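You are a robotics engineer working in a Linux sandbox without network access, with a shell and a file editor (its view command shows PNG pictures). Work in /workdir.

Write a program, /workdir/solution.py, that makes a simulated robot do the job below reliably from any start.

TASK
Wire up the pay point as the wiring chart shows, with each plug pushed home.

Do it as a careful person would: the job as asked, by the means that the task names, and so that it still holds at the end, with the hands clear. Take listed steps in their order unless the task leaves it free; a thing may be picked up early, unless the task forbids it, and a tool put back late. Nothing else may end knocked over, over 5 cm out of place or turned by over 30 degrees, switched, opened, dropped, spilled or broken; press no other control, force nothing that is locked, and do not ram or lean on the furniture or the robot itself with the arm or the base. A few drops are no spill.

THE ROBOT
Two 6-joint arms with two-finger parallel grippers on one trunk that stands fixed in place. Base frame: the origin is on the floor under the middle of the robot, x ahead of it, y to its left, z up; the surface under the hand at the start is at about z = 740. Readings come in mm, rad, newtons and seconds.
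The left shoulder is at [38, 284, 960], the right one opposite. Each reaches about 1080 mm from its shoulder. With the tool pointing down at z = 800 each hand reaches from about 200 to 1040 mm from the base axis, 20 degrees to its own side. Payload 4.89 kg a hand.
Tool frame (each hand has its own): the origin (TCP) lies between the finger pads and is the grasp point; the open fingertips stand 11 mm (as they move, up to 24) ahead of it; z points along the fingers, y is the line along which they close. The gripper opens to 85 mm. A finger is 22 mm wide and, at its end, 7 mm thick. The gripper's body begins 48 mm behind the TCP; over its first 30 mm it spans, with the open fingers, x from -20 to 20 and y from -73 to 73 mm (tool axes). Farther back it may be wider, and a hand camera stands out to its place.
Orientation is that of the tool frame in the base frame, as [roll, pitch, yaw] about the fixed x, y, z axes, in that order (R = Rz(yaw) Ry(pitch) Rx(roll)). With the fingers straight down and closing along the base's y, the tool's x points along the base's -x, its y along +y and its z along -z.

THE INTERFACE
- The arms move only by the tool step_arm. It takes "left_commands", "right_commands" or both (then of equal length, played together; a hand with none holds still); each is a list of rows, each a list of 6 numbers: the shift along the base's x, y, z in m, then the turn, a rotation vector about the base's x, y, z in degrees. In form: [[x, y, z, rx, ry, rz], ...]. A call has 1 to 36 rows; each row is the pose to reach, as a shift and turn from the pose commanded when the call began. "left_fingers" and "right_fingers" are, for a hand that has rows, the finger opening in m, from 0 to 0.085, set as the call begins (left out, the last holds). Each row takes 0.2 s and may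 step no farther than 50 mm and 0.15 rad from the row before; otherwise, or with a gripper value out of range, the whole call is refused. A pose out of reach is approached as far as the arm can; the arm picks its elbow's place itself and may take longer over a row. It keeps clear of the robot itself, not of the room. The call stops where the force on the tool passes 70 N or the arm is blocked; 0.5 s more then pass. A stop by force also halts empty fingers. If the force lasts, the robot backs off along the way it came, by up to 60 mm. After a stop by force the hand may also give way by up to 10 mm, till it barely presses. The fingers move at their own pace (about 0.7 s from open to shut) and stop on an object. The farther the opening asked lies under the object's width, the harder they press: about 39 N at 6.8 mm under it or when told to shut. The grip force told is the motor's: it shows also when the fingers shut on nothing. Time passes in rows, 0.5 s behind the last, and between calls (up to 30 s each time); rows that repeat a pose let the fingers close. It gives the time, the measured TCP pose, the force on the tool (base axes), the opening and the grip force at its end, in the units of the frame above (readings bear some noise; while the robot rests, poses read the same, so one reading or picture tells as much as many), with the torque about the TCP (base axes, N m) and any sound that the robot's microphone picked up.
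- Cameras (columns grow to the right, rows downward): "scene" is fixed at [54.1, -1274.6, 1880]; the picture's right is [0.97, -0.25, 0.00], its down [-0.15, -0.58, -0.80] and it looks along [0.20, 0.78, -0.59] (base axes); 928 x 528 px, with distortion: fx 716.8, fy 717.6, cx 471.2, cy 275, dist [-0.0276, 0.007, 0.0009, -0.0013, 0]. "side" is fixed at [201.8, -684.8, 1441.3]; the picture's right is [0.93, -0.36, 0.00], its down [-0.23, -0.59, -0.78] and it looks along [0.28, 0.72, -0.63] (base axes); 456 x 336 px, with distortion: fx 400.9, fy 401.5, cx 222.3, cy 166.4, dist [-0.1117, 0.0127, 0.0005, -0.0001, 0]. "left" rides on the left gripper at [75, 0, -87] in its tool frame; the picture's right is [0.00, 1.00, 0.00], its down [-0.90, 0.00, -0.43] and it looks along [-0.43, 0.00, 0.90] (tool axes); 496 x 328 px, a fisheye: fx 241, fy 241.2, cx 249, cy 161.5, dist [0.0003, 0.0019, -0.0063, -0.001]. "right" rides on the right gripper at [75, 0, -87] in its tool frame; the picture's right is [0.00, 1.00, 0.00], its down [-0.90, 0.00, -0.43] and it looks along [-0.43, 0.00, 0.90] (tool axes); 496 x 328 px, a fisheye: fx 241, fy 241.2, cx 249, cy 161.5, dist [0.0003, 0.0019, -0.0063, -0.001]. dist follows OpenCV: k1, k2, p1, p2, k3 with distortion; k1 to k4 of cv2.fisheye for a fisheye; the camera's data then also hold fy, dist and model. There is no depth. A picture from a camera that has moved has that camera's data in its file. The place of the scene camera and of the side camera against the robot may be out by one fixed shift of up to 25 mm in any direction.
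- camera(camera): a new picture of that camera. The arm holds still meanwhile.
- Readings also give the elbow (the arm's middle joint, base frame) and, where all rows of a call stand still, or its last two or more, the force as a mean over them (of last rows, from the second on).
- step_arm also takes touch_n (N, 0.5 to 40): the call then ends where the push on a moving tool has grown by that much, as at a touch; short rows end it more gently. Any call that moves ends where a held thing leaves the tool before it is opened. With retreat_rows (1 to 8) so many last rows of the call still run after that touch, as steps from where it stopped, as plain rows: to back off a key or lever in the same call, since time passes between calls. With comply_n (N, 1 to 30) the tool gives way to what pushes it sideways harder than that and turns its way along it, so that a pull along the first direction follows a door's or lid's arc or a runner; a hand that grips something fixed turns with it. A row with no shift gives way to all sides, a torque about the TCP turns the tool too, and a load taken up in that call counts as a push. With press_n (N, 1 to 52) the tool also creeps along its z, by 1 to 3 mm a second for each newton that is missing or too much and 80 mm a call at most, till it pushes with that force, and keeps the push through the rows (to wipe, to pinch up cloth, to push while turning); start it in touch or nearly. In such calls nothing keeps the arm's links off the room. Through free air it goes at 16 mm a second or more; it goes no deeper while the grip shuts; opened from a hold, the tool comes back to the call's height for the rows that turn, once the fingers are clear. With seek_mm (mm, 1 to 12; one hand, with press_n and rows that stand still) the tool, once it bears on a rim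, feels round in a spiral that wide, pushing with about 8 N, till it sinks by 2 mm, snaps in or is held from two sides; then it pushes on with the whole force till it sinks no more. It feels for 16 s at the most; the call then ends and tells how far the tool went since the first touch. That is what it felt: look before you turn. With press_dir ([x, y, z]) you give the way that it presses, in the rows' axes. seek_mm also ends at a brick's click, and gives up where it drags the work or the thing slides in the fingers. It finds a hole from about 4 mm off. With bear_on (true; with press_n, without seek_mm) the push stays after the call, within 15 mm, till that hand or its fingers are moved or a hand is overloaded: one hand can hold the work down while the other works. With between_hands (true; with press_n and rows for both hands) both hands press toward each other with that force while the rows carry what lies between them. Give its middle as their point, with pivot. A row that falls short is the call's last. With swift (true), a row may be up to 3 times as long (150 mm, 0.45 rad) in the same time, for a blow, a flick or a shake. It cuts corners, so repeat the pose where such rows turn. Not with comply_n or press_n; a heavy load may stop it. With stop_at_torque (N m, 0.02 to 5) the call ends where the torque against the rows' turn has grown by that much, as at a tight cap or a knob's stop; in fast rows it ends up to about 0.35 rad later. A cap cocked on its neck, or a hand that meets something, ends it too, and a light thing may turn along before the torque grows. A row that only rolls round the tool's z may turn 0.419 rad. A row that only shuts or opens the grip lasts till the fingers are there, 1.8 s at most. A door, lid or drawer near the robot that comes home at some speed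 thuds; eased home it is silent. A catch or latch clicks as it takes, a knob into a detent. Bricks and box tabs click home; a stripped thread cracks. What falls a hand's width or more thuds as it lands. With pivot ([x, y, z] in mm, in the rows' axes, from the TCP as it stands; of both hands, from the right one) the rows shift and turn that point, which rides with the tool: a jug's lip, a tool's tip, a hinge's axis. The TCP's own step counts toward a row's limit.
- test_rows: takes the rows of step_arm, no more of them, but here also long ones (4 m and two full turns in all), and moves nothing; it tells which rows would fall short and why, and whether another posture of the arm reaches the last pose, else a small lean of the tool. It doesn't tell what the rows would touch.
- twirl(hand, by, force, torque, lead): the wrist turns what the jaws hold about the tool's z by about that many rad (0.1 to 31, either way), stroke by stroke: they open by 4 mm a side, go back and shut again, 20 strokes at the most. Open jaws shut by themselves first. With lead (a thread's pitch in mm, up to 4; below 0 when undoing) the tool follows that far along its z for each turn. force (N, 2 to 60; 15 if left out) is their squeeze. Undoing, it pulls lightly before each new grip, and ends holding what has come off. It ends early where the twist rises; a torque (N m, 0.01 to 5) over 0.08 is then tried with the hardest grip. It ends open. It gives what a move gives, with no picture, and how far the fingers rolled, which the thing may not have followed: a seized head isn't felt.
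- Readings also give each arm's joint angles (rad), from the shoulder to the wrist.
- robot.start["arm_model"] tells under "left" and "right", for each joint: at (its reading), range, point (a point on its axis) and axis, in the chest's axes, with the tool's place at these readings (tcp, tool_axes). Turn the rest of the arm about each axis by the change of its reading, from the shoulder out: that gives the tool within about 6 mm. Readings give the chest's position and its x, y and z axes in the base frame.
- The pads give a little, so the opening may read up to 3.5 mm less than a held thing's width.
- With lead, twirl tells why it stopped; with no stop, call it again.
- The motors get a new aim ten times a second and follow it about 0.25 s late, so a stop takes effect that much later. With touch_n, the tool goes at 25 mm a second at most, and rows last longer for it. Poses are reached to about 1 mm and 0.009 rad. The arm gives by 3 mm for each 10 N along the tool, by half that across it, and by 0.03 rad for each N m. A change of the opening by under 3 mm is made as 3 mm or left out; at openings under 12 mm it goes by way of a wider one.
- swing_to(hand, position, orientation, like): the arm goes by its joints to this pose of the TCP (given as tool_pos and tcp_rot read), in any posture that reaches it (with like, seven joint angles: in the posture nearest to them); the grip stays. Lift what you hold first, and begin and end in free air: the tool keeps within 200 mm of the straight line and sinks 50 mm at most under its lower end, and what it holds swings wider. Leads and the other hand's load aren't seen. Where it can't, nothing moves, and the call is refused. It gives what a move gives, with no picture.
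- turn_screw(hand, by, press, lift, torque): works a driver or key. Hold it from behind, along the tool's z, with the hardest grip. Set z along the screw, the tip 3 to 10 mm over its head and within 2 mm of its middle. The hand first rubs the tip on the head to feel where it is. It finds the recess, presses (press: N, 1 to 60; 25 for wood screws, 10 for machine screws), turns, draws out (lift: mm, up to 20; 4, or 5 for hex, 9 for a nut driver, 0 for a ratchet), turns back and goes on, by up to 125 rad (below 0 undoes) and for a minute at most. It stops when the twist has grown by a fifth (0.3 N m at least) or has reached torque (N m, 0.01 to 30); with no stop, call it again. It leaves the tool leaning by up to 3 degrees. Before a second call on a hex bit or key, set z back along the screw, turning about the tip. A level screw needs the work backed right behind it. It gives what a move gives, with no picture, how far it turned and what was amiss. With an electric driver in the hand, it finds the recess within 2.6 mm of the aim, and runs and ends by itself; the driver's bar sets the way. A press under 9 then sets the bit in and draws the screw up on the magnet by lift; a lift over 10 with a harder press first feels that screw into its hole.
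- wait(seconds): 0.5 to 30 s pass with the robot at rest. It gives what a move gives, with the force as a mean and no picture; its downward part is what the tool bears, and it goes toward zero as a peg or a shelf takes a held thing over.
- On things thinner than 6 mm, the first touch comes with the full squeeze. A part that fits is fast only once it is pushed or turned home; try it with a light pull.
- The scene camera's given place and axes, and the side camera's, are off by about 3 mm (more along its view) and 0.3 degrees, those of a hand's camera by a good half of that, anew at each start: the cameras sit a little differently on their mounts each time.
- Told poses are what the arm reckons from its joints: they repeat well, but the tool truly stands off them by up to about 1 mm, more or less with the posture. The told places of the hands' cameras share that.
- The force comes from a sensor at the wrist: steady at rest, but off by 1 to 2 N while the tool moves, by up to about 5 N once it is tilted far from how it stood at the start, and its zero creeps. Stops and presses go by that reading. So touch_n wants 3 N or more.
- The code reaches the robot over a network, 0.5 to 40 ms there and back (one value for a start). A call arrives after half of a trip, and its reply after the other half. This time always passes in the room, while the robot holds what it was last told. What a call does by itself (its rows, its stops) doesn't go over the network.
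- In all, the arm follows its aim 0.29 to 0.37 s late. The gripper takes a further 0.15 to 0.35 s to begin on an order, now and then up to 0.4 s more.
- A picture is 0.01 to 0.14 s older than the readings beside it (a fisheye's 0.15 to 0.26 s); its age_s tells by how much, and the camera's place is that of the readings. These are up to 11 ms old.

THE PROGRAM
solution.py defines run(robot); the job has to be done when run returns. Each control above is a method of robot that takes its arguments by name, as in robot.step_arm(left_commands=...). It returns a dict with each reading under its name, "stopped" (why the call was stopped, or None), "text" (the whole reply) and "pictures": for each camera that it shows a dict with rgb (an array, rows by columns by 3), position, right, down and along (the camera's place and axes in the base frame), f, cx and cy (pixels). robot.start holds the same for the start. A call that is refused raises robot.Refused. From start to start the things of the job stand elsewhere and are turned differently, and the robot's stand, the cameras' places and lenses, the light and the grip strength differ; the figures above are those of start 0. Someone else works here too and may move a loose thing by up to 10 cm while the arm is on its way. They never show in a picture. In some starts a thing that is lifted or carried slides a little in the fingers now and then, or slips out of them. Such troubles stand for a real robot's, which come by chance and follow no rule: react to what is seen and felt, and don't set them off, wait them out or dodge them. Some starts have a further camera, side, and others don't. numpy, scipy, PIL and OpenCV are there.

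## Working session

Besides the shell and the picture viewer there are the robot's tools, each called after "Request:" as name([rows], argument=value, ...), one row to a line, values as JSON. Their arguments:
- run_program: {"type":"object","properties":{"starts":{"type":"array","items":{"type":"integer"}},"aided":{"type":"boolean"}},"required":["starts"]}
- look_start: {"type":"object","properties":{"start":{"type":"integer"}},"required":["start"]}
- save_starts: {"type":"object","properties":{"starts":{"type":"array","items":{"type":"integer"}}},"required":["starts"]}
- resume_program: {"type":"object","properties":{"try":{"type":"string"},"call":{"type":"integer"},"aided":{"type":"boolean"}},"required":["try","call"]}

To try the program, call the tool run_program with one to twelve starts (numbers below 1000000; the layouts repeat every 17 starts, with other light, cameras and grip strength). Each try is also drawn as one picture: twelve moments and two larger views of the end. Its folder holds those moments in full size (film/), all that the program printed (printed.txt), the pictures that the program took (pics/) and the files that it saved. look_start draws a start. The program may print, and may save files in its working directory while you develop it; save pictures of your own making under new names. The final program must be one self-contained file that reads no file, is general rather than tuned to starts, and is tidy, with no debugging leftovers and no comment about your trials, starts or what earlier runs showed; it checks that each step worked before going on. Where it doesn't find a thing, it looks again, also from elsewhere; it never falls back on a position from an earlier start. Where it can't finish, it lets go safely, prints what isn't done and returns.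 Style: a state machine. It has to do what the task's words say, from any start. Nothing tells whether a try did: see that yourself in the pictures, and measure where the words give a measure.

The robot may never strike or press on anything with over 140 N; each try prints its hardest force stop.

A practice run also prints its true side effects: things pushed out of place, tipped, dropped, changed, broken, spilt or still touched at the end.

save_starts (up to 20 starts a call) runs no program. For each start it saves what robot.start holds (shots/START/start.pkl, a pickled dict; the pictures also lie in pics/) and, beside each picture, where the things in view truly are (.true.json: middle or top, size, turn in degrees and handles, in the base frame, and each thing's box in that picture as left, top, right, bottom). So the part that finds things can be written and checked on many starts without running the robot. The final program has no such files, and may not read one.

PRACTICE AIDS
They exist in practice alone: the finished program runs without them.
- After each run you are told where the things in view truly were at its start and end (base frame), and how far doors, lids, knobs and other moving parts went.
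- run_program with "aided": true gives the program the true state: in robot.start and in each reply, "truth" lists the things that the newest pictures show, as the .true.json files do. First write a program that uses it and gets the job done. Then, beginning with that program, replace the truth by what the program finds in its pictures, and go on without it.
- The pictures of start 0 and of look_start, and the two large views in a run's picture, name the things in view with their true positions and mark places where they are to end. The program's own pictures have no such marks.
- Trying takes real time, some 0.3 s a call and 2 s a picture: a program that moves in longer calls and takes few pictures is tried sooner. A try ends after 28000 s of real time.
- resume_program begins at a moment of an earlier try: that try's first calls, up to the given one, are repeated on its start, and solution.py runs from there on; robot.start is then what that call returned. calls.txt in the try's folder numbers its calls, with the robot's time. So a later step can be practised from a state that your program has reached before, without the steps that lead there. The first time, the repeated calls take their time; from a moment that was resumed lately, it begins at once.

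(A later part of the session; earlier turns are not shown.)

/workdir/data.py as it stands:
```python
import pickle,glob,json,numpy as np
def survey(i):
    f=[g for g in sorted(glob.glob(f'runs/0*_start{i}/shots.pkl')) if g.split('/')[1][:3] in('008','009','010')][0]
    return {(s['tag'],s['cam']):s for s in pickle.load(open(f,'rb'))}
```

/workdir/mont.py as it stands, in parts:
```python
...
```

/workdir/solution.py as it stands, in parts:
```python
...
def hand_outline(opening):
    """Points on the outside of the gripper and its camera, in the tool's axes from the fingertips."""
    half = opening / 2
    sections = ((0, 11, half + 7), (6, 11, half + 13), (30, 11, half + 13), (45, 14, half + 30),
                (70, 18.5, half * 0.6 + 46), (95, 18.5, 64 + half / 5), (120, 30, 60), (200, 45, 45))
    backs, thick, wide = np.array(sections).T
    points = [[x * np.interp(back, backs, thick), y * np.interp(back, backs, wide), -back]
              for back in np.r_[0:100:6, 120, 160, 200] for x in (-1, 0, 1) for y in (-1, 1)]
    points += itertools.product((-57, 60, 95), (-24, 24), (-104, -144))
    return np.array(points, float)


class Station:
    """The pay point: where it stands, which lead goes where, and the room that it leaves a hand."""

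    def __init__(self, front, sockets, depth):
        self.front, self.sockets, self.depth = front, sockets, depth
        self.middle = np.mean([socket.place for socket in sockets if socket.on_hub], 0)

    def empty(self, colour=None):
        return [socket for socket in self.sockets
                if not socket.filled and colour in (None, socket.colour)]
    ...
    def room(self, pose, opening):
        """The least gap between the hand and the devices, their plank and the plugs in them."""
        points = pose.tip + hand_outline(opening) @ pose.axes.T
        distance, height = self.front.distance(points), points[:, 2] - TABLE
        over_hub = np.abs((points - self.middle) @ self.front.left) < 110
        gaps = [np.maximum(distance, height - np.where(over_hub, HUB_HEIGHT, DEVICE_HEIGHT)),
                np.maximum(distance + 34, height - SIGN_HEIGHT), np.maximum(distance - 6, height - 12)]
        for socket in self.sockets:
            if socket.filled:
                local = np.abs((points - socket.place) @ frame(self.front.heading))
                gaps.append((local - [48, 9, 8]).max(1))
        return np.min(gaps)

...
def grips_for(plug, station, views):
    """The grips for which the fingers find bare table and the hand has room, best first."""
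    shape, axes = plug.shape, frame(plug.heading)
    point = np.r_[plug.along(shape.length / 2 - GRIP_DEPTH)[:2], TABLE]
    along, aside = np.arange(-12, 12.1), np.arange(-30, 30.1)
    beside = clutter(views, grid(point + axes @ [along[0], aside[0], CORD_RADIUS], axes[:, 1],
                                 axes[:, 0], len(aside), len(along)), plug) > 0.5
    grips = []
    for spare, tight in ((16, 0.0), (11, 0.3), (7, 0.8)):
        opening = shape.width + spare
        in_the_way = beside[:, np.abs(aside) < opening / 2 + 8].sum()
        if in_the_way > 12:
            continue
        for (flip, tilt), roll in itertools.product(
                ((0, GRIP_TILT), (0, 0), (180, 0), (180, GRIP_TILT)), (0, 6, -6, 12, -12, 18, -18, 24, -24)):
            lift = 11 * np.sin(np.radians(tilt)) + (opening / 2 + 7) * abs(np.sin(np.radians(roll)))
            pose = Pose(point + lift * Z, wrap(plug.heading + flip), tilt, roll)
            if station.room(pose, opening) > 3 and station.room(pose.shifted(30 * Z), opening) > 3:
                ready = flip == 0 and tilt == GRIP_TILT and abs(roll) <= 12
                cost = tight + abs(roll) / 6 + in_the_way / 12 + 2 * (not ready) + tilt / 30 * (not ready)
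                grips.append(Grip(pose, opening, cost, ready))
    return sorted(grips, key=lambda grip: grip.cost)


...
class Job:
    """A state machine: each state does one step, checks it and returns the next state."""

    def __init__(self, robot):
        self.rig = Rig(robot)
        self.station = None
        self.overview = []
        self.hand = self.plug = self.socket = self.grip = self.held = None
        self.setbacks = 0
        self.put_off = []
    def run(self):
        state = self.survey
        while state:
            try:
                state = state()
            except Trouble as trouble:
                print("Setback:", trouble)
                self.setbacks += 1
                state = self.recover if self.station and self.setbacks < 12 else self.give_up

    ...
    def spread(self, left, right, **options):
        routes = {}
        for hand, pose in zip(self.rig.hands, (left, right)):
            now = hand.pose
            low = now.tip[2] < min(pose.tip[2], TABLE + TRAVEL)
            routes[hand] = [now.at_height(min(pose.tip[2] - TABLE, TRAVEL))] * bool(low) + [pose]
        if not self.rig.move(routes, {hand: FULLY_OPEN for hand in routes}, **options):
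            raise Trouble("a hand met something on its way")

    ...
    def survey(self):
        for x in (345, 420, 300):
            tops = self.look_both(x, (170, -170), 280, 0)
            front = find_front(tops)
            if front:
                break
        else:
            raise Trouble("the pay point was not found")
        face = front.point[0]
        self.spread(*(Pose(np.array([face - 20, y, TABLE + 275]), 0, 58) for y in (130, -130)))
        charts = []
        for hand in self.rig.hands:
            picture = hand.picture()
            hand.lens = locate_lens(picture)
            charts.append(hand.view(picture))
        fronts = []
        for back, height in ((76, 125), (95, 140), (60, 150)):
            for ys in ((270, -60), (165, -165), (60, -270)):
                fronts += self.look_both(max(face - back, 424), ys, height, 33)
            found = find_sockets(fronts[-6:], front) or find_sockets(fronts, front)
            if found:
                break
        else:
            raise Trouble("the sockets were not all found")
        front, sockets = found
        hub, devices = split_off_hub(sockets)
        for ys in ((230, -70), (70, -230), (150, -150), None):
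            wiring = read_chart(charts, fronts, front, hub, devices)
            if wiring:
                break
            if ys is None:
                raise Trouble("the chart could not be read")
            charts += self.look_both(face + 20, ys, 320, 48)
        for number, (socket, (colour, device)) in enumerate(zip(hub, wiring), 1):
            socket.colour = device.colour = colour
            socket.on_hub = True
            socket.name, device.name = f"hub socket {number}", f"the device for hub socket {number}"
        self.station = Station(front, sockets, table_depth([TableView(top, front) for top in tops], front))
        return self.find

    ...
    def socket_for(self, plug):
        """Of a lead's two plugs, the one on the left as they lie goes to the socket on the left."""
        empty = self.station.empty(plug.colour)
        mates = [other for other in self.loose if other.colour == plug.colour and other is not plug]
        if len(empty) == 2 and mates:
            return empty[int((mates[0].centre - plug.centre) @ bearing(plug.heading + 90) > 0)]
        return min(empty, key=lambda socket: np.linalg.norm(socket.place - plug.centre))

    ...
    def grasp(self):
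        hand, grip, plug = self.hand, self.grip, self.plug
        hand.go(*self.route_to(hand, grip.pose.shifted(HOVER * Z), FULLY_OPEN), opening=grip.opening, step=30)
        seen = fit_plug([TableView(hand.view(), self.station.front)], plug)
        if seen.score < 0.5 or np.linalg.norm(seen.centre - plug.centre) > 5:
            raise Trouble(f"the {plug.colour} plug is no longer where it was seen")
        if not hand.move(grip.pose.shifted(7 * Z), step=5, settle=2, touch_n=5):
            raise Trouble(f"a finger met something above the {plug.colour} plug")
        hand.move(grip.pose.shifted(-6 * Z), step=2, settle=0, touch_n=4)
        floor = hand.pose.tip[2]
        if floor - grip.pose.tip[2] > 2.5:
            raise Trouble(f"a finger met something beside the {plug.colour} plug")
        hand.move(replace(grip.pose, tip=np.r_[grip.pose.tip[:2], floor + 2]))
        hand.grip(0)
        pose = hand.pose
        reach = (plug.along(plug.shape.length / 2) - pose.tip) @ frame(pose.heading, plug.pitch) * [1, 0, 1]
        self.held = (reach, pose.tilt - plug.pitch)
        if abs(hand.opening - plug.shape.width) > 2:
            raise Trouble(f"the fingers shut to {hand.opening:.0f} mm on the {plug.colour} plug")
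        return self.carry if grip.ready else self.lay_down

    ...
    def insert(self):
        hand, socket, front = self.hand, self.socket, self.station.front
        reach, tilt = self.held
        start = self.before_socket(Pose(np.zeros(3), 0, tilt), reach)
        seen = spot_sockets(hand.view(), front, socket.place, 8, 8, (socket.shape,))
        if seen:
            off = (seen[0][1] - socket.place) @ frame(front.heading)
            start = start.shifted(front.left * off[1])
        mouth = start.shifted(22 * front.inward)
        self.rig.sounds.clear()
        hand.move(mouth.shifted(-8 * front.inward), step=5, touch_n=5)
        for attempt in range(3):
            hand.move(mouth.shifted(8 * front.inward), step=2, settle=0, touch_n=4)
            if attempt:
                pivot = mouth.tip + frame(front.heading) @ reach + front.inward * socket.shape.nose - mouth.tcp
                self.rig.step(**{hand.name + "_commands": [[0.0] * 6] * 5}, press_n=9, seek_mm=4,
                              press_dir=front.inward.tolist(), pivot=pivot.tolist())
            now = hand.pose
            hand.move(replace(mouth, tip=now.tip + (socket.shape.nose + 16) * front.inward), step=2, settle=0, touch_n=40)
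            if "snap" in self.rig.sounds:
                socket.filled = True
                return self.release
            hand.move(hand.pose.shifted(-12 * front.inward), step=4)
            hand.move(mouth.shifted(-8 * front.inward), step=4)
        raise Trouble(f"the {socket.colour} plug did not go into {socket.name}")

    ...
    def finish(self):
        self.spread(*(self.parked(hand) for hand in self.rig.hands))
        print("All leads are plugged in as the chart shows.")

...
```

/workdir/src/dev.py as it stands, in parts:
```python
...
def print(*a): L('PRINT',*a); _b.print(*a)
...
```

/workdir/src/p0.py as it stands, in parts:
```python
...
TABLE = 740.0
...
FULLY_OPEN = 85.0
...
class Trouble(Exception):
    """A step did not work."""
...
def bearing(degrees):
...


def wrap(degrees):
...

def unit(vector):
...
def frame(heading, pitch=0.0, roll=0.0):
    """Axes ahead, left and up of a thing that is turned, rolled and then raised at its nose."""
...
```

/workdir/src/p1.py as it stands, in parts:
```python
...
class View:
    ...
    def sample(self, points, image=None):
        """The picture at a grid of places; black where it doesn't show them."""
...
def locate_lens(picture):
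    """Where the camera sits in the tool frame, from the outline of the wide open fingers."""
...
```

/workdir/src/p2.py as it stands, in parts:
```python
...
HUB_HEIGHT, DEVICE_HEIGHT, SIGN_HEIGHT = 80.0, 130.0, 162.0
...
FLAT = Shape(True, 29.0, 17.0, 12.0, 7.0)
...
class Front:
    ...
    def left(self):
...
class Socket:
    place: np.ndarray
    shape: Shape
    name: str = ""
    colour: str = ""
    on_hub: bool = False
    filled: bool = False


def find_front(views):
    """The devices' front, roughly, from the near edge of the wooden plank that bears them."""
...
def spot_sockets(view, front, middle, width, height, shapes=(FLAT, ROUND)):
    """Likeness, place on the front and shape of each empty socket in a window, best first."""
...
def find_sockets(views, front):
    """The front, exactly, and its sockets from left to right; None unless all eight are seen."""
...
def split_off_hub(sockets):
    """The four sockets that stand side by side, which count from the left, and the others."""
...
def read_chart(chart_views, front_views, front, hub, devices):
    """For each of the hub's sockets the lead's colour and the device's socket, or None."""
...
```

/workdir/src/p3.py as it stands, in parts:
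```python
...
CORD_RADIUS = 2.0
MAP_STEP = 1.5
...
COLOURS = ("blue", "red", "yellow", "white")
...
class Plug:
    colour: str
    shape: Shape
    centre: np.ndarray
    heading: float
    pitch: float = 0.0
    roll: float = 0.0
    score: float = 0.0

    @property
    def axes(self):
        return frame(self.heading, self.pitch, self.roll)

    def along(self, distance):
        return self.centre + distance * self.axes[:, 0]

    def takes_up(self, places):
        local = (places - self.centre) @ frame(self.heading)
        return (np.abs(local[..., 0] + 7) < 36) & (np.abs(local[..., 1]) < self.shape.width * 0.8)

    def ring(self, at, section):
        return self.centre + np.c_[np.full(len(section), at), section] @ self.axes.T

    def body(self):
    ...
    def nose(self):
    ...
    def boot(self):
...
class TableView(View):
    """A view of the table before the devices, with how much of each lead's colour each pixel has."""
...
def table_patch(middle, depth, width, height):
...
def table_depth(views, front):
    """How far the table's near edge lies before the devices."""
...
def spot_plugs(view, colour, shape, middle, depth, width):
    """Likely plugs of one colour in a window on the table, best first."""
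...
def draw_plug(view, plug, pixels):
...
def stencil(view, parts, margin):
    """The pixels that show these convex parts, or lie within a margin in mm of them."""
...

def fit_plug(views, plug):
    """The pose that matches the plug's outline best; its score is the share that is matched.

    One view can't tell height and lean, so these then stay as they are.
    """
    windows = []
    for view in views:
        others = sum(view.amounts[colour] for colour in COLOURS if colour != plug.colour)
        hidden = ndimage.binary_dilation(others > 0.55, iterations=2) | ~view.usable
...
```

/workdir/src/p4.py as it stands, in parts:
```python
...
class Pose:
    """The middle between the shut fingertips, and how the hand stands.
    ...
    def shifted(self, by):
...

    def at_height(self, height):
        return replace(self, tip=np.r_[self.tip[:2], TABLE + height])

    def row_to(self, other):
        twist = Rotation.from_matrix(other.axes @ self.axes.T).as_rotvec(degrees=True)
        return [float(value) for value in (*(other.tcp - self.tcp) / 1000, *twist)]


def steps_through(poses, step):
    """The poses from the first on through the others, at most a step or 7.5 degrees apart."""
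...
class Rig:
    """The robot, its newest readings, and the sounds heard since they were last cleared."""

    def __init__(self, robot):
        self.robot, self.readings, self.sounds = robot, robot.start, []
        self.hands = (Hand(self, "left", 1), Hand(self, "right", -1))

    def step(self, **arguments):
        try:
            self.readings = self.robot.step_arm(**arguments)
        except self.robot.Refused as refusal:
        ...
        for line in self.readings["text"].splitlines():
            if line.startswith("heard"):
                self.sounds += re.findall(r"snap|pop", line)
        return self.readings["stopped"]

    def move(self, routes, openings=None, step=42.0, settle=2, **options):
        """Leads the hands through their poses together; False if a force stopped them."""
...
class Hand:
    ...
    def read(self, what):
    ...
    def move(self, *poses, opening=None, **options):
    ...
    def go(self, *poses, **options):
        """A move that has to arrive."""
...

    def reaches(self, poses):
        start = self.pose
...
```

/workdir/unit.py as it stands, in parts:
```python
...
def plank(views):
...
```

View /workdir/v/lay0.png

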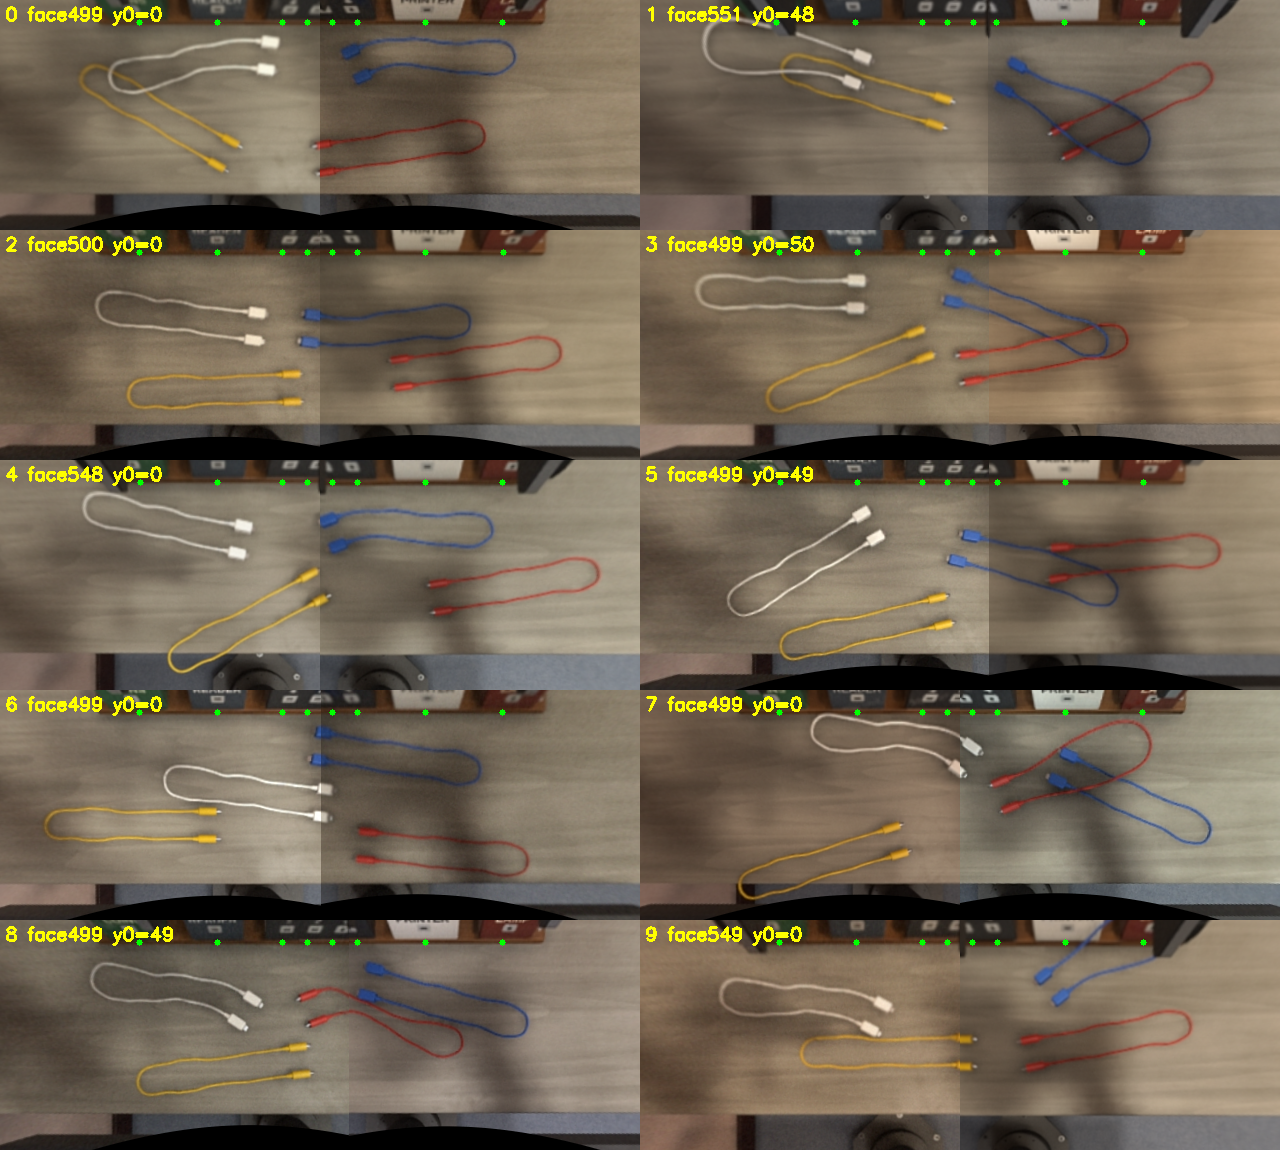

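View /workdir/v/lay1.png

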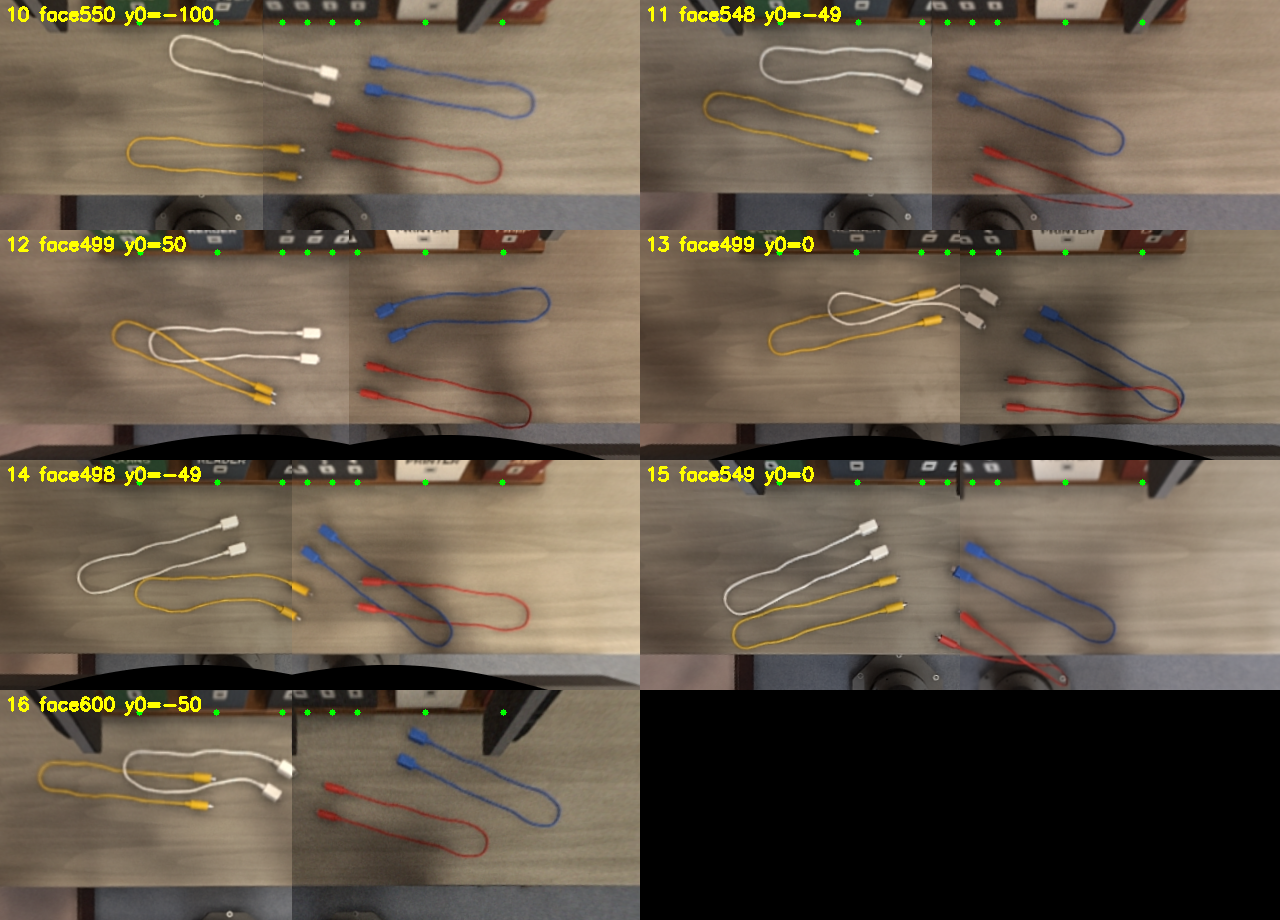

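```bash
cd /workdir && python - <<'E'
import re
s=open('src/p3.py').read()
i=s.index('def fit_plug('); 
s=s[:i]+'''def fit_plug(views, plug, free=False):
    """The pose that matches the plug's outline best; its score is the share that is matched.

    Its height and lean stay as they are unless they are set free, which takes two views.
    """
    windows = []
    for view in views:
        others = sum(view.amounts[colour] for colour in COLOURS if colour != plug.colour)
        hidden = ndimage.binary_dilation(others > 0.55, iterations=2) | ~view.usable
        if (view.origin - plug.along(plug.shape.length / 2)) @ plug.axes[:, 0] > -40:
            hidden |= stencil(view, [plug.nose()], 1)
        rows, columns = np.nonzero(stencil(view, [plug.body(), plug.boot()], 4) & ~hidden)
        if len(rows) > 50:
            seen = view.amounts[plug.colour][rows, columns]
            seen = np.minimum(seen / max(np.percentile(seen, 70), 0.5), 1)
            windows.append((view, np.c_[columns, rows], seen))
    if not windows:
        return replace(plug, score=0.0)
    stiffness = np.array([0.4, 0.1, 0.06]) * (1 if free else 100)

    def posed(change):
        return replace(plug, centre=plug.centre + change[:3], heading=plug.heading + change[3],
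                       pitch=plug.pitch + change[4], roll=plug.roll + change[5])

    def misfit(change):
        errors = [draw_plug(view, posed(change), pixels) - seen for view, pixels, seen in windows]
        return np.concatenate(errors + [stiffness * change[[2, 4, 5]]])

    fitted = posed(least_squares(misfit, np.zeros(6), x_scale=[1, 1, 1, 4, 4, 8], ftol=1e-4,
                                 max_nfev=25).x)
    drawn = np.concatenate([draw_plug(view, fitted, pixels) for view, pixels, _ in windows])
    seen = np.concatenate([seen for _, _, seen in windows])
    return replace(fitted, score=np.minimum(drawn, seen).sum() / np.maximum(drawn, seen).sum())


def clutter(views, places, colours=COLOURS, without=None):
    """Whether the views show a lead of these colours at the places, leaving one plug out."""
    shown = np.zeros(places.shape[:-1], bool)
    for view, colour in itertools.product(views, colours):
        amount = view.amounts[colour]
        if without and colour in (without.colour, "white"):
            amount = amount * ~stencil(view, [without.body(), without.boot(), without.nose()], 2)
        shown |= view.sample(places, amount) > (0.62 if colour == "white" else 0.5)
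    return shown


def cord_heading(views, colour, place, heading, spread):
    """The way near this heading in which a cord runs on from a place, or None if none does."""
    bends = np.arange(-spread, spread + 1, 4)
    ways = np.array([bearing(heading + bend) for bend in bends])
    places = place + ways[:, None] * np.arange(3, 20)[:, None]
    seen = np.minimum([view.sample(places, view.amounts[colour]) for view in views], 1)
    best = np.argmax(seen.mean((0, 2)) - np.abs(bends) / 400)
    return heading + bends[best] if seen[:, best].max(0).mean() > 0.3 else None


def follow_cord(views, plug, length):
    """Places on the cord behind a plug, 5 mm apart, and the headings there toward the plug."""
    place = np.r_[plug.along(-plug.shape.length / 2 - 3)[:2], TABLE + 2 * CORD_RADIUS]
    trail, heading = [], plug.heading + 180
    while len(trail) < length / 5:
        heading = cord_heading(views, plug.colour, place, heading, 24)
        if heading is None:
            break
        place = place + 5 * bearing(heading)
        trail.append((place, heading - 180))
    return trail
'''
s=s.replace('''    def ring(self''','''    @property
    def lies_flat(self):
        return self.centre[2] < TABLE + self.shape.height / 2 + 4.5 and abs(self.pitch) < 9

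    def ring(self''')
open('src/p3.py','w').write(s)

s=open('src/p4.py').read()
s=s.replace('''    def row_to(self''','''    def drawn_back(self, by):
        return self.shifted(-by * self.axes[:, 2])

    def row_to(self''')
s=s.replace('''    def at_height(self, height):''','''    @property
    def height(self):
        return self.tip[2] - TABLE

    def at_height(self, height):''')
s=s.replace('''    """The robot, its newest readings, and the sounds heard since they were last cleared."""

    def __init__(self, robot):
        self.robot, self.readings, self.sounds = robot, robot.start, []
''','''    """The robot, its newest readings, and the sounds that it has heard."""

    def __init__(self, robot):
        self.robot, self.readings, self.heard = robot, robot.start, set()
''')
s=s.replace('''self.sounds += re.findall(r"snap|pop", line)''','''self.heard.update(re.findall(r"snap|pop", line))''')
s=s.replace('''    def reaches(self''','''    def press(self, way, distance, force):
        """Goes straight on until the push has grown by this force; False if it never did."""
        return not self.move(self.pose.shifted(distance * way), step=2, settle=0, touch_n=force)

    def feel_round(self, way, point):
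        """Feels for a hole with the held thing's point, given from the TCP."""
        self.rig.step(**{self.name + "_commands": [[0.0] * 6] * 5}, press_n=9, seek_mm=4,
                      press_dir=way.tolist(), pivot=point.tolist())

    def reaches(self''')
open('src/p4.py','w').write(s)
E
cat > src/p5.py <<'E'


# ---------------------------------------------------------------- room for the hand

HOVER, CARRY, LOOK, TRAVEL = 45.0, 70.0, 85.0, 175.0
GRIP_TILT, GRIP_DEPTH = 12.0, 17.0
LEAD_SPAN = 430.0


def hand_outline(opening):
    """Points on the outside of the gripper and its camera, in the tool's axes from the fingertips."""
    half = opening / 2
    sections = ((0, 11, half + 7), (6, 11, half + 13), (30, 11, half + 13), (45, 14, half + 30),
                (70, 18.5, half * 0.6 + 46), (95, 18.5, 64 + half / 5), (120, 30, 60), (200, 45, 45))
    backs, thick, wide = np.array(sections).T
    back, x, y = np.meshgrid(np.r_[0:100:6, 120, 160, 200], (-1, 0, 1), (-1, 1))
    points = np.stack([x * np.interp(back, backs, thick), y * np.interp(back, backs, wide), -back], -1)
    return np.vstack([points.reshape(-1, 3), *itertools.product((-57, 60, 95), (-24, 24), (-104, -144))])


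class Station:
    """The pay point: where it stands, which lead goes where, and the room that it leaves a hand."""

    def __init__(self, front, sockets, depth):
        self.front, self.sockets, self.depth = front, sockets, depth
        self.middle = np.mean([socket.place for socket in sockets if socket.on_hub], 0)

    def place(self, before, aside, height):
        place = self.middle - before * self.front.inward + aside * self.front.left
        return np.r_[place[:2], TABLE + height]

    def empty(self, colour=None):
        return [socket for socket in self.sockets
                if not socket.filled and colour in (None, socket.colour)]

    def filled(self, colour=None):
        return [socket for socket in self.sockets
                if socket.filled and colour in (None, socket.colour)]

    def seated_plug(self, socket):
        return Plug(socket.colour, socket.shape,
                    socket.place - self.front.inward * socket.shape.length / 2, self.front.heading)

    def seat_pose(self, socket, plug, pose):
        """Where the hand stands when the plug, taken off the table at this pose, is home."""
        reach = plug.along(plug.shape.length / 2) - pose.tip
        tip = socket.place - self.front.inward * (reach @ bearing(pose.heading)) - Z * reach[2]
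        return Pose(tip, self.front.heading, pose.tilt)

    def room(self, pose, opening):
        """The least gap between the hand and the devices, their plank and the plugs in them."""
        points = pose.tip + hand_outline(opening) @ pose.axes.T
        distance, height = self.front.distance(points), points[:, 2] - TABLE
        over_hub = np.abs((points - self.middle) @ self.front.left) < 110
        gaps = [np.maximum(distance, height - np.where(over_hub, HUB_HEIGHT, DEVICE_HEIGHT)),
                np.maximum(distance + 34, height - SIGN_HEIGHT), np.maximum(distance - 6, height - 12)]
        for socket in self.filled():
            local = np.abs((points - socket.place) @ frame(self.front.heading))
            gaps.append((local - [48, 9, 8]).max(1))
        return np.min(gaps)

    def way_is_clear(self, poses, opening):
        return all(self.room(pose, opening) > 2 for pose in steps_through(poses, 12))

    def within(self, pose, nearest, farthest=np.inf):
        """The pose, shifted to lie between these distances from the devices."""
        distance = self.front.distance(pose.tip)
        return pose.shifted(self.front.inward * (distance - np.clip(distance, nearest, farthest)))

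    def free_route(self, start, end, opening):
        """Poses that lead an empty hand to the end, over whatever lies or stands between."""
        if min(start.height, end.height) >= CARRY and self.way_is_clear([start, end], opening):
            return [end]
        for height in (LOOK, TRAVEL):
            route = [start.at_height(max(height, start.height)), end.at_height(max(height, end.height))]
            if self.way_is_clear(route, opening):
                break
        return route + [end]

    def carry_route(self, start, end):
        """Poses that lead a plug to the end, along a lane that is clear of the plugs in place."""
        route = []
        if self.front.distance(start.tip) < 80:
            route = [start.at_height(max(start.height, 15))]
            route.append(self.within(route[0], 80))
        route.append((route or [start])[-1].at_height(CARRY))
        for lane in (90, 130, 170, 210):
            ends = [self.within(replace(pose, roll=0.0).at_height(CARRY), lane, self.depth - 70)
                    for pose in (route[-1], end)]
            if self.way_is_clear(ends, FLAT.width):
                break
        return route + ends + [end]


# ---------------------------------------------------------------- loose plugs

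def loose_plugs(views, station, colour):
    """The likely plugs of a lead that lie on the table, best first."""
    shape, plugs = station.empty(colour)[0].shape, []
    seated = [station.seated_plug(socket).along(-8) for socket in station.filled(colour)]
    depth = station.depth + 20
    for view in views:
        for plug in spot_plugs(view, colour, shape, station.place(depth / 2, 0, 0), depth, 1240):
            sight = unit(plug.centre - view.origin)
            if all(np.linalg.norm(np.cross(sight, place - view.origin)) > 22 for place in seated):
                plugs.append(plug)
    kept = []
    for plug in sorted(plugs, key=lambda plug: -plug.score):
        if not any(other.takes_up(plug.centre) for other in kept):
            kept.append(plug)
    return kept


def hidden_plugs(views, station, colour):
    """Stand-ins for plugs where a cord runs out of sight, over the table's edge or the plank."""
    shape, front, plugs = station.empty(colour)[0].shape, station.front, []
    for before, onto_table in ((station.depth - 15, front.heading), (45, front.heading + 180)):
        places = np.array([[station.place(before, aside, CORD_RADIUS) for aside in range(-600, 600)]])
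        labels, count = ndimage.label(clutter(views, places, [colour]))
        for number in range(1, count + 1):
            place = places[labels == number].mean(0)
            heading = cord_heading(views, colour, place, onto_table, 80)
            if heading is not None and all(np.linalg.norm(socket.place - place) > 85
                                           for socket in station.filled(colour)):
                centre = place - bearing(heading) * (shape.length / 2 + 3)
                plugs.append(Plug(colour, shape, centre, wrap(heading + 180)))
    return plugs


def is_covered(views, plug, colours):
    places = table_patch(plug.centre, 60, 60, CORD_RADIUS)
    near = np.abs((places - plug.centre) @ plug.axes)[..., :2] < [14, 18]
    return bool(colours) and clutter(views, places, colours, plug)[near.all(-1)].sum() > 6


def free_place(views, station, plug, used):
    """A bare spot for the plug near where it is, with room for a hand on all sides."""
    places = table_patch(station.place(station.depth / 2, 0, 0), station.depth, 640, CORD_RADIUS)
    bare = ndimage.distance_transform_edt(~clutter(views, places)) * MAP_STEP
    before = station.front.distance(places)

    def away_from(place):
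        return np.linalg.norm((places - place)[..., :2], axis=-1)

    cost = np.maximum(42 - bare, 0) / 6 + away_from(plug.centre) / 80
    cost += np.maximum(np.abs(places[..., 1]) - 170, 0) / 30
    cost += 100 * ((before < 95) | (before > station.depth - 85))
    cost += sum(2.0 * (away_from(place) < 40) for place in used)
    cost += sum(np.maximum(away_from(socket.place) - LEAD_SPAN, 0) / 10
                for socket in station.filled(plug.colour))
    return places[np.unravel_index(cost.argmin(), cost.shape)]


# ---------------------------------------------------------------- grips

@dataclass(frozen=True, eq=False)
class Grip:
    """A way to take up a plug, by its body or its cord; a ready one also serves to plug it in."""
    pose: Pose
    opening: float
    on_body: bool
    ready: bool
    back_out: np.ndarray
    cost: float

    def fits(self, width, shape):
        return abs(width - shape.width) < 1.8 if self.on_body else 1 < width < 9


def grip_sites(plug, trail):
    """Place, heading, thickness and cost of each site on the plug's body and on its cord."""
    shape, sites = plug.shape, []
    if plug.score > 0:
        sites = [(plug.along(shape.length / 2 - GRIP_DEPTH + ahead), plug.heading, shape.width,
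                  abs(ahead) / 10) for ahead in (0, 3, -3, -6, 9, 15, -12)]
    return sites + [(place, heading, 2 * CORD_RADIUS, 1.5 + number / 10)
                    for number, (place, heading) in enumerate(trail) if number % 2]


def obstacles(views, plug, trail):
    """The places round a plug that leads take up, but for the plug itself and its own cord."""
    places = table_patch(plug.centre, 420, 420, CORD_RADIUS + 1)
    others = clutter(views, places, [colour for colour in COLOURS if colour != plug.colour], plug)
    own = places[clutter(views, places, [plug.colour], plug)]
    for place, heading in trail:
        own = own[(np.abs((own - place) @ frame(heading))[:, :2] > [9, 5.5]).any(1)]
    return np.vstack([places[others], own])


def grips_for(plug, station, views, lies_flat):
    """The grips for which the fingers find bare table and the hand has room, best first."""
    trail = follow_cord(views, plug, 150)
    taken = obstacles(views, plug, trail)
    over = taken[plug.takes_up(taken)]
    grips = []
    for place, heading, width, site_cost in grip_sites(plug, trail):
        on_body = width == plug.shape.width
        along, aside, _ = np.abs((taken - place) @ frame(heading)).T
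        choices = [(tight + np.sum((along < 12.5) & (aside < width / 2 + spare + 8)) / 5, width + 2 * spare)
                   for spare, tight in ((8, 0.0), (5.5, 0.3), (3.5, 0.7))]
        crowding, opening = min(choices)
        if crowding > 1.9:
            continue
        covered = np.sum((over - place) @ bearing(heading) > 0) > 5 or plug.score == 0
        back_out = -bearing(heading) * covered * (30 if on_body else 50)
        rolls = np.arange(-24, 25, 6) if on_body else (-6, 0, 6)
        for flip, tilt, roll in itertools.product((0, 180), (0.0, GRIP_TILT, 2 * GRIP_TILT), rolls):
            lift = 11 * np.sin(np.radians(tilt)) + (opening / 2 + 7) * abs(np.sin(np.radians(roll)))
            pose = Pose(place, wrap(heading + flip), tilt, roll)
            pose = pose.drawn_back((pose.height - lift) / pose.axes[2, 2])
            if min(station.room(pose.drawn_back(by), opening) for by in (0, 20, HOVER)) > 3:
                ready = (on_body and lies_flat and site_cost < 0.7
                         and (flip, tilt) == (0, GRIP_TILT) and abs(roll) <= 6)
                cost = site_cost + crowding + abs(roll) / 12 + tilt / 24 + abs(pose.heading) / 360
                grips.append(Grip(pose, opening, on_body, ready, back_out, cost))
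    return sorted(grips, key=lambda grip: grip.cost)
E
cat > src/p6.py <<'E'


# ---------------------------------------------------------------- the job

MOST_ROUNDS = 50


class Job:
    """A state machine: each state does one step, checks it and returns the next state."""

    def __init__(self, robot):
        self.rig = Rig(robot)
        self.station = None
        self.overview, self.close_views = [], []
        self.hand = self.plug = self.socket = self.grip = None
        self.taken_at = None    # the hand's pose when it shut; None while it holds nothing
        self.lies_flat = True
        self.rounds = 0
        self.dismissed = []     # plugs that proved false or out of reach as things lie now
        self.mishaps = []       # grips that did not work
        self.laid_at = []

    def run(self):
        state = self.survey
        while state:
            try:
                state = state()
            except Trouble as trouble:
                print("Setback:", trouble)
                self.rounds += 1
                state = self.recover if self.station and self.rounds < MOST_ROUNDS else self.give_up

    # ------------------------------------------------------------ getting about

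    def look_both(self, x, ys, height, tilt):
        self.spread([Pose(np.array([x, y, TABLE + height]), 0, tilt) for y in ys])
        return [hand.view() for hand in self.rig.hands]

    def look_over_table(self, before, asides, height):
        places = [self.station.place(before, aside, height) for aside in asides]
        self.spread([Pose(place, self.station.front.heading) for place in places])
        return [TableView(hand.view(), self.station.front) for hand in self.rig.hands]

    def spread(self, poses):
        routes = {}
        for hand, pose in zip(self.rig.hands, poses):
            height = min(pose.height, TRAVEL)
            routes[hand] = [hand.pose.at_height(height), pose] if hand.pose.height < height else [pose]
        if not self.rig.move(routes, dict.fromkeys(routes, FULLY_OPEN)):
            raise Trouble("a hand met something on its way")

    def route_to(self, pose, opening=FULLY_OPEN):
        return self.station.free_route(self.hand.pose, pose, opening)

    def parked(self, hand):
        y = np.clip(self.station.middle[1] + hand.side * 390, -400, 400)
        return Pose(np.array([370, y, TABLE + 340]))

    def hands_near(self, *places):
        return sorted(self.rig.hands, key=lambda hand: -hand.side * sum(place[1] for place in places))

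    def work_with(self, hand):
        """Parks the other hand."""
        self.hand = next(other for other in self.rig.hands if other is not hand)
        parked = self.parked(self.hand)
        if np.linalg.norm(self.hand.pose.tip - parked.tip) > 10:
            self.hand.go(*self.route_to(parked))
        self.hand = hand

    # ------------------------------------------------------------ choosing

    def candidates(self, finder):
        """For each lead that is not done, the plugs that the finder sees in the overview."""
        leads = []
        for colour in filter(self.station.empty, COLOURS):
            plugs = [plug for plug in finder(self.overview, self.station, colour)
                     if not any(other.colour == colour and other.takes_up(plug.centre)
                                for other in self.dismissed)]
            if plugs:
                leads.append(plugs[:len(self.station.empty(colour))])
        return leads

    def lead_cost(self, plugs):
        """A begun lead comes first, then one that no loose lead covers, then one near the devices."""
        station, colour = self.station, plugs[0].colour
        loose = [other for other in COLOURS if other != colour and station.empty(other)]
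        covered = any(is_covered(self.overview, plug, loose) for plug in plugs)
        nearest = min(station.front.distance(plug.centre) for plug in plugs)
        return 3 * covered - 2 * len(station.filled(colour)) + nearest / 200 - plugs[-1].score

    def plug_cost(self, plug):
        """The plug nearer to the devices or the table's edge comes first, as its mate will be moved."""
        before = self.station.front.distance(plug.centre)
        return -abs(before - self.station.depth / 2) / 50 - 2 * min(plug.score, 1.0)

    def socket_for(self, plug, plugs):
        """Of a lead's two plugs, the one on the left as they lie goes to the socket on the left."""
        empty = self.station.empty(plug.colour)
        mates = [other for other in plugs if other is not plug]
        if mates:
            return empty[int((mates[0].centre - plug.centre) @ bearing(plug.heading + 90) > 0)]
        return min(empty, key=lambda socket: np.linalg.norm(socket.place - plug.centre))

    def before_socket(self, pose):
        seat = self.station.seat_pose(self.socket, self.plug, pose)
        return seat.shifted(-(self.plug.shape.nose + 22) * self.station.front.inward)

    def reachable(self, grips):
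        """The first of the grips that the hand can take and, if it is a ready one, carry on with."""
        refused = []
        for grip in grips:
            pose = grip.pose
            if any(np.linalg.norm(pose.tip - other.tip) < 20
                   and np.linalg.norm(pose.angles - other.angles) < 5 for other in refused):
                continue
            turned = replace(pose, heading=pose.heading - 360 * np.sign(pose.heading))
            for start in [pose] + [turned] * bool(abs(pose.heading) > 150):
                route = self.route_to(start.drawn_back(HOVER), grip.opening) + [start]
                if grip.ready:
                    route += self.station.carry_route(start, self.before_socket(start))
                if self.hand.reaches(route):
                    return replace(grip, pose=start)
            refused.append(pose)
            if len(refused) == 60:
                break
        return None

    def lift_off(self):
        """The poses that draw the held plug out from under a cord, where there is room for that."""
        start = self.hand.pose
        route = [start.shifted(3 * Z), start.shifted(3 * Z + self.grip.back_out)]
        if (start.height < 15 and self.grip.back_out.any()
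                and self.station.way_is_clear(route, self.hand.opening) and self.hand.reaches(route)):
            return route
        return [start]

    # ------------------------------------------------------------ states

    def survey(self):
        """Finds the devices and their sockets, and reads the chart."""
        for x in (345, 420, 300):
            tops = self.look_both(x, (170, -170), 280, 0)
            front = find_front(tops)
            if front:
                break
        else:
            raise Trouble("the pay point was not found")
        face = front.point[0]
        self.spread([Pose(np.array([face - 20, y, TABLE + 275]), 0, 58) for y in (130, -130)])
        charts, fronts = [], []
        for hand in self.rig.hands:
            picture = hand.picture()
            hand.lens = locate_lens(picture)
            charts.append(hand.view(picture))
        for back, height in ((76, 125), (95, 140), (60, 150)):
            for ys in ((270, -60), (165, -165), (60, -270)):
                fronts += self.look_both(max(face - back, 424), ys, height, 33)
            found = find_sockets(fronts[-6:], front) or find_sockets(fronts, front)
            if found:
                break
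        else:
            raise Trouble("the sockets were not all found")
        front, sockets = found
        hub, devices = split_off_hub(sockets)
        wiring = read_chart(charts, fronts, front, hub, devices)
        for ys in ((230, -70), (70, -230), (150, -150)):
            if not wiring:
                charts += self.look_both(face + 20, ys, 320, 48)
                wiring = read_chart(charts, fronts, front, hub, devices)
        if not wiring:
            raise Trouble("the chart could not be read")
        for number, (socket, (colour, device)) in enumerate(zip(hub, wiring), 1):
            socket.colour = device.colour = colour
            socket.on_hub = True
            socket.name, device.name = f"hub socket {number}", f"the {colour} lead's device"
        depth = table_depth([TableView(top, front) for top in tops], front)
        self.station = Station(front, sockets, depth)
        return self.find

    def find(self):
        """Looks over the table and picks the next plug and its socket."""
        station = self.station
        if "pop" in self.rig.heard or not station.empty():
            return self.inspect
        self.rounds += 1
        if self.rounds > MOST_ROUNDS:
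            return self.give_up
        shift, self.overview = -station.middle[1] / 2, []
        for before, asides, height in ((165, (170, -170), 280), (170, (270, -60), 180),
                                       (170, (60, -270), 180), (50, (170, -170), 220)):
            self.overview += self.look_over_table(before, np.add(asides, shift), height)
            leads = self.candidates(loose_plugs)
            if leads:
                break
        leads = leads or self.candidates(hidden_plugs)
        if not leads:
            self.dismissed.clear()
            self.rounds += 5
            raise Trouble("no plug was found that can be taken")
        plugs = min(leads, key=self.lead_cost)
        self.plug = min(plugs, key=self.plug_cost)
        self.socket = self.socket_for(self.plug, plugs)
        return self.examine

    def examine(self):
        """Looks at the plug closely from two sides."""
        station, plug, front = self.station, self.plug, self.station.front
        above = Pose(plug.centre + 25 * front.inward, front.heading).at_height(LOOK)
        above = station.within(above, 40, station.depth - 50)
        for hand in self.hands_near(plug.centre, self.socket.place):
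            self.work_with(hand)
            first, second = (above.shifted(aside * hand.side * front.left) for aside in (42, -42))
            if hand.reaches(self.route_to(first) + [second]):
                break
        else:
            return self.dismiss
        hand.go(*self.route_to(first), opening=FULLY_OPEN)
        self.close_views = views = [TableView(hand.view(), front)]
        hand.go(second)
        views.append(TableView(hand.view(), front))
        if plug.score == 0:
            return self.choose
        spotted = [found for view in views
                   for found in spot_plugs(view, plug.colour, plug.shape, plug.centre, 90, 90)]
        if not spotted:
            return self.dismiss
        plug = max(spotted, key=lambda found: found.score - np.linalg.norm(found.centre - plug.centre) / 50)
        plug = fit_plug(views, fit_plug(views, plug))
        leaning = fit_plug(views, plug, free=True)
        self.lies_flat = leaning.lies_flat
        self.plug = plug if self.lies_flat else fit_plug(views, leaning, free=True)
        return self.choose if self.plug.score > 0.55 else self.dismiss

    def dismiss(self):
        """Leaves this plug, or what looked like one, until something has been moved."""
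        self.dismissed.append(self.plug)
        return self.find

    def choose(self):
        """Picks a hand and a grip, if possible one with which the plug can go straight in."""
        grips = grips_for(self.plug, self.station, self.close_views, self.lies_flat)
        grips = [grip for grip in grips
                 if not any(np.linalg.norm(grip.pose.tip - other.pose.tip) < 8 for other in self.mishaps)]
        for ready in (True, False):
            some = [grip for grip in grips if grip.ready == ready]
            for hand in sorted(self.rig.hands, key=lambda hand: hand is not self.hand) if some else ():
                self.work_with(hand)
                self.grip = self.reachable(some)
                if self.grip:
                    return self.grasp
        self.mishaps.clear()
        return self.dismiss

    def grasp(self):
        """Feels down to the table on both sides of the plug or its cord, and shuts the fingers."""
        hand, grip, plug = self.hand, self.grip, self.plug
        hand.go(*self.route_to(grip.pose.drawn_back(HOVER), grip.opening), opening=grip.opening, step=30)
        if grip.on_body:
            seen = fit_plug([TableView(hand.view(), self.station.front)], plug)
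            if seen.score < 0.4 or np.linalg.norm(seen.centre - plug.centre) > 5:
                self.rounds += 1
                print(f"The {plug.colour} plug is no longer where it was seen.")
                return self.find
        self.mishaps.append(grip)
        if hand.move(grip.pose.drawn_back(7), step=5, touch_n=5):
            hand.press(-Z, 14, 4)
        if hand.pose.height > grip.pose.height + 2.5:
            raise Trouble(f"a finger met something beside the {plug.colour} plug")
        hand.move(hand.pose.shifted(Z * (2 if grip.ready else 1)))
        hand.grip(0)
        turned_over = plug.shape.flat and grip.on_body and abs(hand.opening - plug.shape.height) < 1.8
        if not (turned_over or grip.fits(hand.opening, plug.shape)):
            raise Trouble(f"the fingers shut to {hand.opening:.0f} mm at the {plug.colour} plug")
        self.taken_at = hand.pose
        self.mishaps.clear()
        self.dismissed.clear()
        return self.carry if grip.ready and not turned_over else self.lay_down

    def carry(self):
        """Brings the plug before its socket."""
        hand, route = self.hand, self.lift_off()
        route += self.station.carry_route(route[-1], self.before_socket(self.taken_at))
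        arrived = hand.move(*route, step=20, touch_n=10)
        if not self.grip.fits(hand.opening, self.plug.shape):
            raise Trouble(f"the {self.plug.colour} plug slipped in the fingers")
        if not arrived:
            raise Trouble(f"the {self.plug.colour} lead was held back on its way")
        return self.insert

    def insert(self):
        """Pushes the plug in until it snaps, feeling for the socket if it doesn't go at once."""
        hand, socket, front = self.hand, self.socket, self.station.front
        seat = self.station.seat_pose(socket, self.plug, self.taken_at)
        point = socket.place + socket.shape.nose * front.inward - seat.tcp
        for _, place, _ in spot_sockets(hand.view(), front, socket.place, 8, 8, [socket.shape])[:1]:
            seat = seat.shifted(front.left * ((place - socket.place) @ front.left))
        self.rig.heard.discard("snap")
        hand.move(seat.shifted(-(socket.shape.nose + 6) * front.inward), step=5, touch_n=5)
        hand.press(front.inward, 24, 4)
        for force in (22, 30, 42):
            hand.press(front.inward, 40, force)
            if force == 22 and "snap" not in self.rig.heard:
                hand.feel_round(front.inward, point)
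            elif "snap" in self.rig.heard:
                socket.filled = True
                return self.release
        hand.move(hand.pose.shifted(-30 * front.inward), step=4)
        raise Trouble(f"the {socket.colour} plug did not go into {socket.name}")

    def release(self):
        """Lets go and draws the hand back."""
        hand = self.hand
        self.taken_at = None
        hand.grip(hand.opening + 10)
        hand.move(hand.pose.drawn_back(55), step=12)
        return self.find

    def lay_down(self):
        """Lays the held plug on a bare spot, from where it can be taken anew."""
        hand, station, plug = self.hand, self.station, self.plug
        start, route = hand.pose, self.lift_off()
        reach = (plug.centre - self.taken_at.tip) @ frame(self.taken_at.heading)
        plug = replace(plug, centre=start.tip + frame(start.heading) @ reach)
        self.laid_at.append(plug.centre)
        place = free_place(self.overview, station, plug, self.laid_at[-4:])
        self.laid_at.append(place)
        facing = wrap(plug.heading + start.heading - self.taken_at.heading)
        heading = start.heading + np.clip(facing, -100, 100) - facing
        on_edge = plug.shape.flat and abs(hand.opening - plug.shape.height) < 1.8
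        for heading, roll in itertools.product((heading, start.heading), (45, -45) * on_edge + (0,)):
            end = Pose(place - frame(heading) @ reach, heading, start.tilt, roll).at_height(25)
            onward = station.carry_route(route[-1], end)
            if station.room(end.at_height(5), FLAT.width + 10) > 3 and hand.reaches(route + onward):
                hand.move(*route, *onward, step=20, touch_n=10)
                break
        if hand.opening > 1 and station.way_is_clear([hand.pose, hand.pose.at_height(3)], hand.opening):
            hand.move(hand.pose.at_height(-8), step=4, settle=0, touch_n=4)
            hand.move(hand.pose.shifted(1.5 * Z))
        return self.release

    def recover(self):
        """After a setback: lays down what is held, or lets go, and begins the round anew."""
        if self.taken_at and self.hand.opening > 1:
            return self.lay_down
        self.taken_at = None
        for hand in self.rig.hands:
            if hand.pose.height < LOOK - 5:
                hand.grip(max(hand.opening, min(hand.opening + 8, 25)))
                hand.move(hand.pose.drawn_back(HOVER), step=12)
        return self.find

    def inspect(self):
        """Looks down on the plugs in their sockets to see that each is still home."""
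        station, front = self.station, self.station.front
        self.rig.heard.discard("pop")
        views = [view for asides in ((250, -70), (70, -250))
                 for view in self.look_over_table(-45, asides, 200)]
        for socket in station.filled():
            seated = station.seated_plug(socket)
            view = min(views, key=lambda view: np.linalg.norm(view.origin - socket.place))
            seen = fit_plug([view], seated)
            if not socket.felt and (seen.score < 0.5 or (seated.centre - seen.centre) @ front.inward > 3):
                self.socket = socket
                return self.reseat
        return self.find if station.empty() else self.finish

    def reseat(self):
        """Takes a doubtful plug where it should sit and pushes it home again, if it is there."""
        station, socket = self.station, self.socket
        socket.filled = False
        self.plug = plug = station.seated_plug(socket)
        pose = Pose(plug.along(-6) - 3 * Z, station.front.heading, GRIP_TILT)
        opening = plug.shape.width + 10
        self.work_with(self.hands_near(socket.place)[0])
        self.hand.go(*self.route_to(pose.drawn_back(HOVER), opening), opening=opening, step=30)
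        self.hand.move(pose, step=5, touch_n=4)
        self.hand.grip(0)
        if abs(self.hand.opening - plug.shape.width) < 1.8:
            socket.filled = socket.felt = self.hand.press(station.front.inward, 40, 30)
        self.rig.heard.add("pop")
        return self.release

    def finish(self):
        self.spread([self.parked(hand) for hand in self.rig.hands])
        print("All leads are plugged in as the chart shows.")

    def give_up(self):
        """Lets go, takes the hands away and tells what is left to do."""
        try:
            if self.taken_at and self.hand.opening > 1:
                self.lay_down()
                self.release()
            if self.station:
                self.spread([self.parked(hand) for hand in self.rig.hands])
        except Trouble as trouble:
            print("Setback:", trouble)
        missing = [socket.name for socket in self.station.empty()] if self.station else ["any socket"]
        print("Not done: no plug in", ", ".join(missing))


def run(robot):
    Job(robot).run()
E
python - <<'E'
s=open('/workdir/src/p2.py').read()
s=s.replace("    filled: bool = False\n","    filled: bool = False\n    felt: bool = False\n")
open('/workdir/src/p2.py','w').write(s)
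E
cat > t4.py <<'E'
from dv import *
for i in range(17):
    V=views(i); f=find_front([V['top','left'],V['top','right']]); FV=[v for k,v in V.items() if k[0].startswith('front')]
    f,S=find_sockets(FV,f); print(i,f.point,round(f.heading,2))
E
python t4.py
```

```text
0 [499.62  -1.47 782.08] -0.17
1 [551.12  -4.24 780.66] -0.44
2 [500.65  -0.21 781.48] -0.02
3 [499.9    0.64 781.58] 0.07
4 [548.95  -0.95 781.48] -0.1
5 [499.76   0.73 782.1 ] 0.08
6 [499.89   0.03 782.28] 0.0
7 [499.5   -1.91 782.56] -0.22
8 [499.04  -0.83 782.09] -0.1
9 [549.93  -3.11 781.32] -0.32
10 [550.22  -0.15 781.43] -0.02
11 [548.57  -0.05 782.13] -0.01
12 [499.79   1.42 782.02] 0.16
13 [499.48  -0.74 781.17] -0.08
14 [498.83  -0.86 781.39] -0.1
15 [549.96   0.44 781.19] 0.05
16 [600.44  -0.73 781.53] -0.07
```

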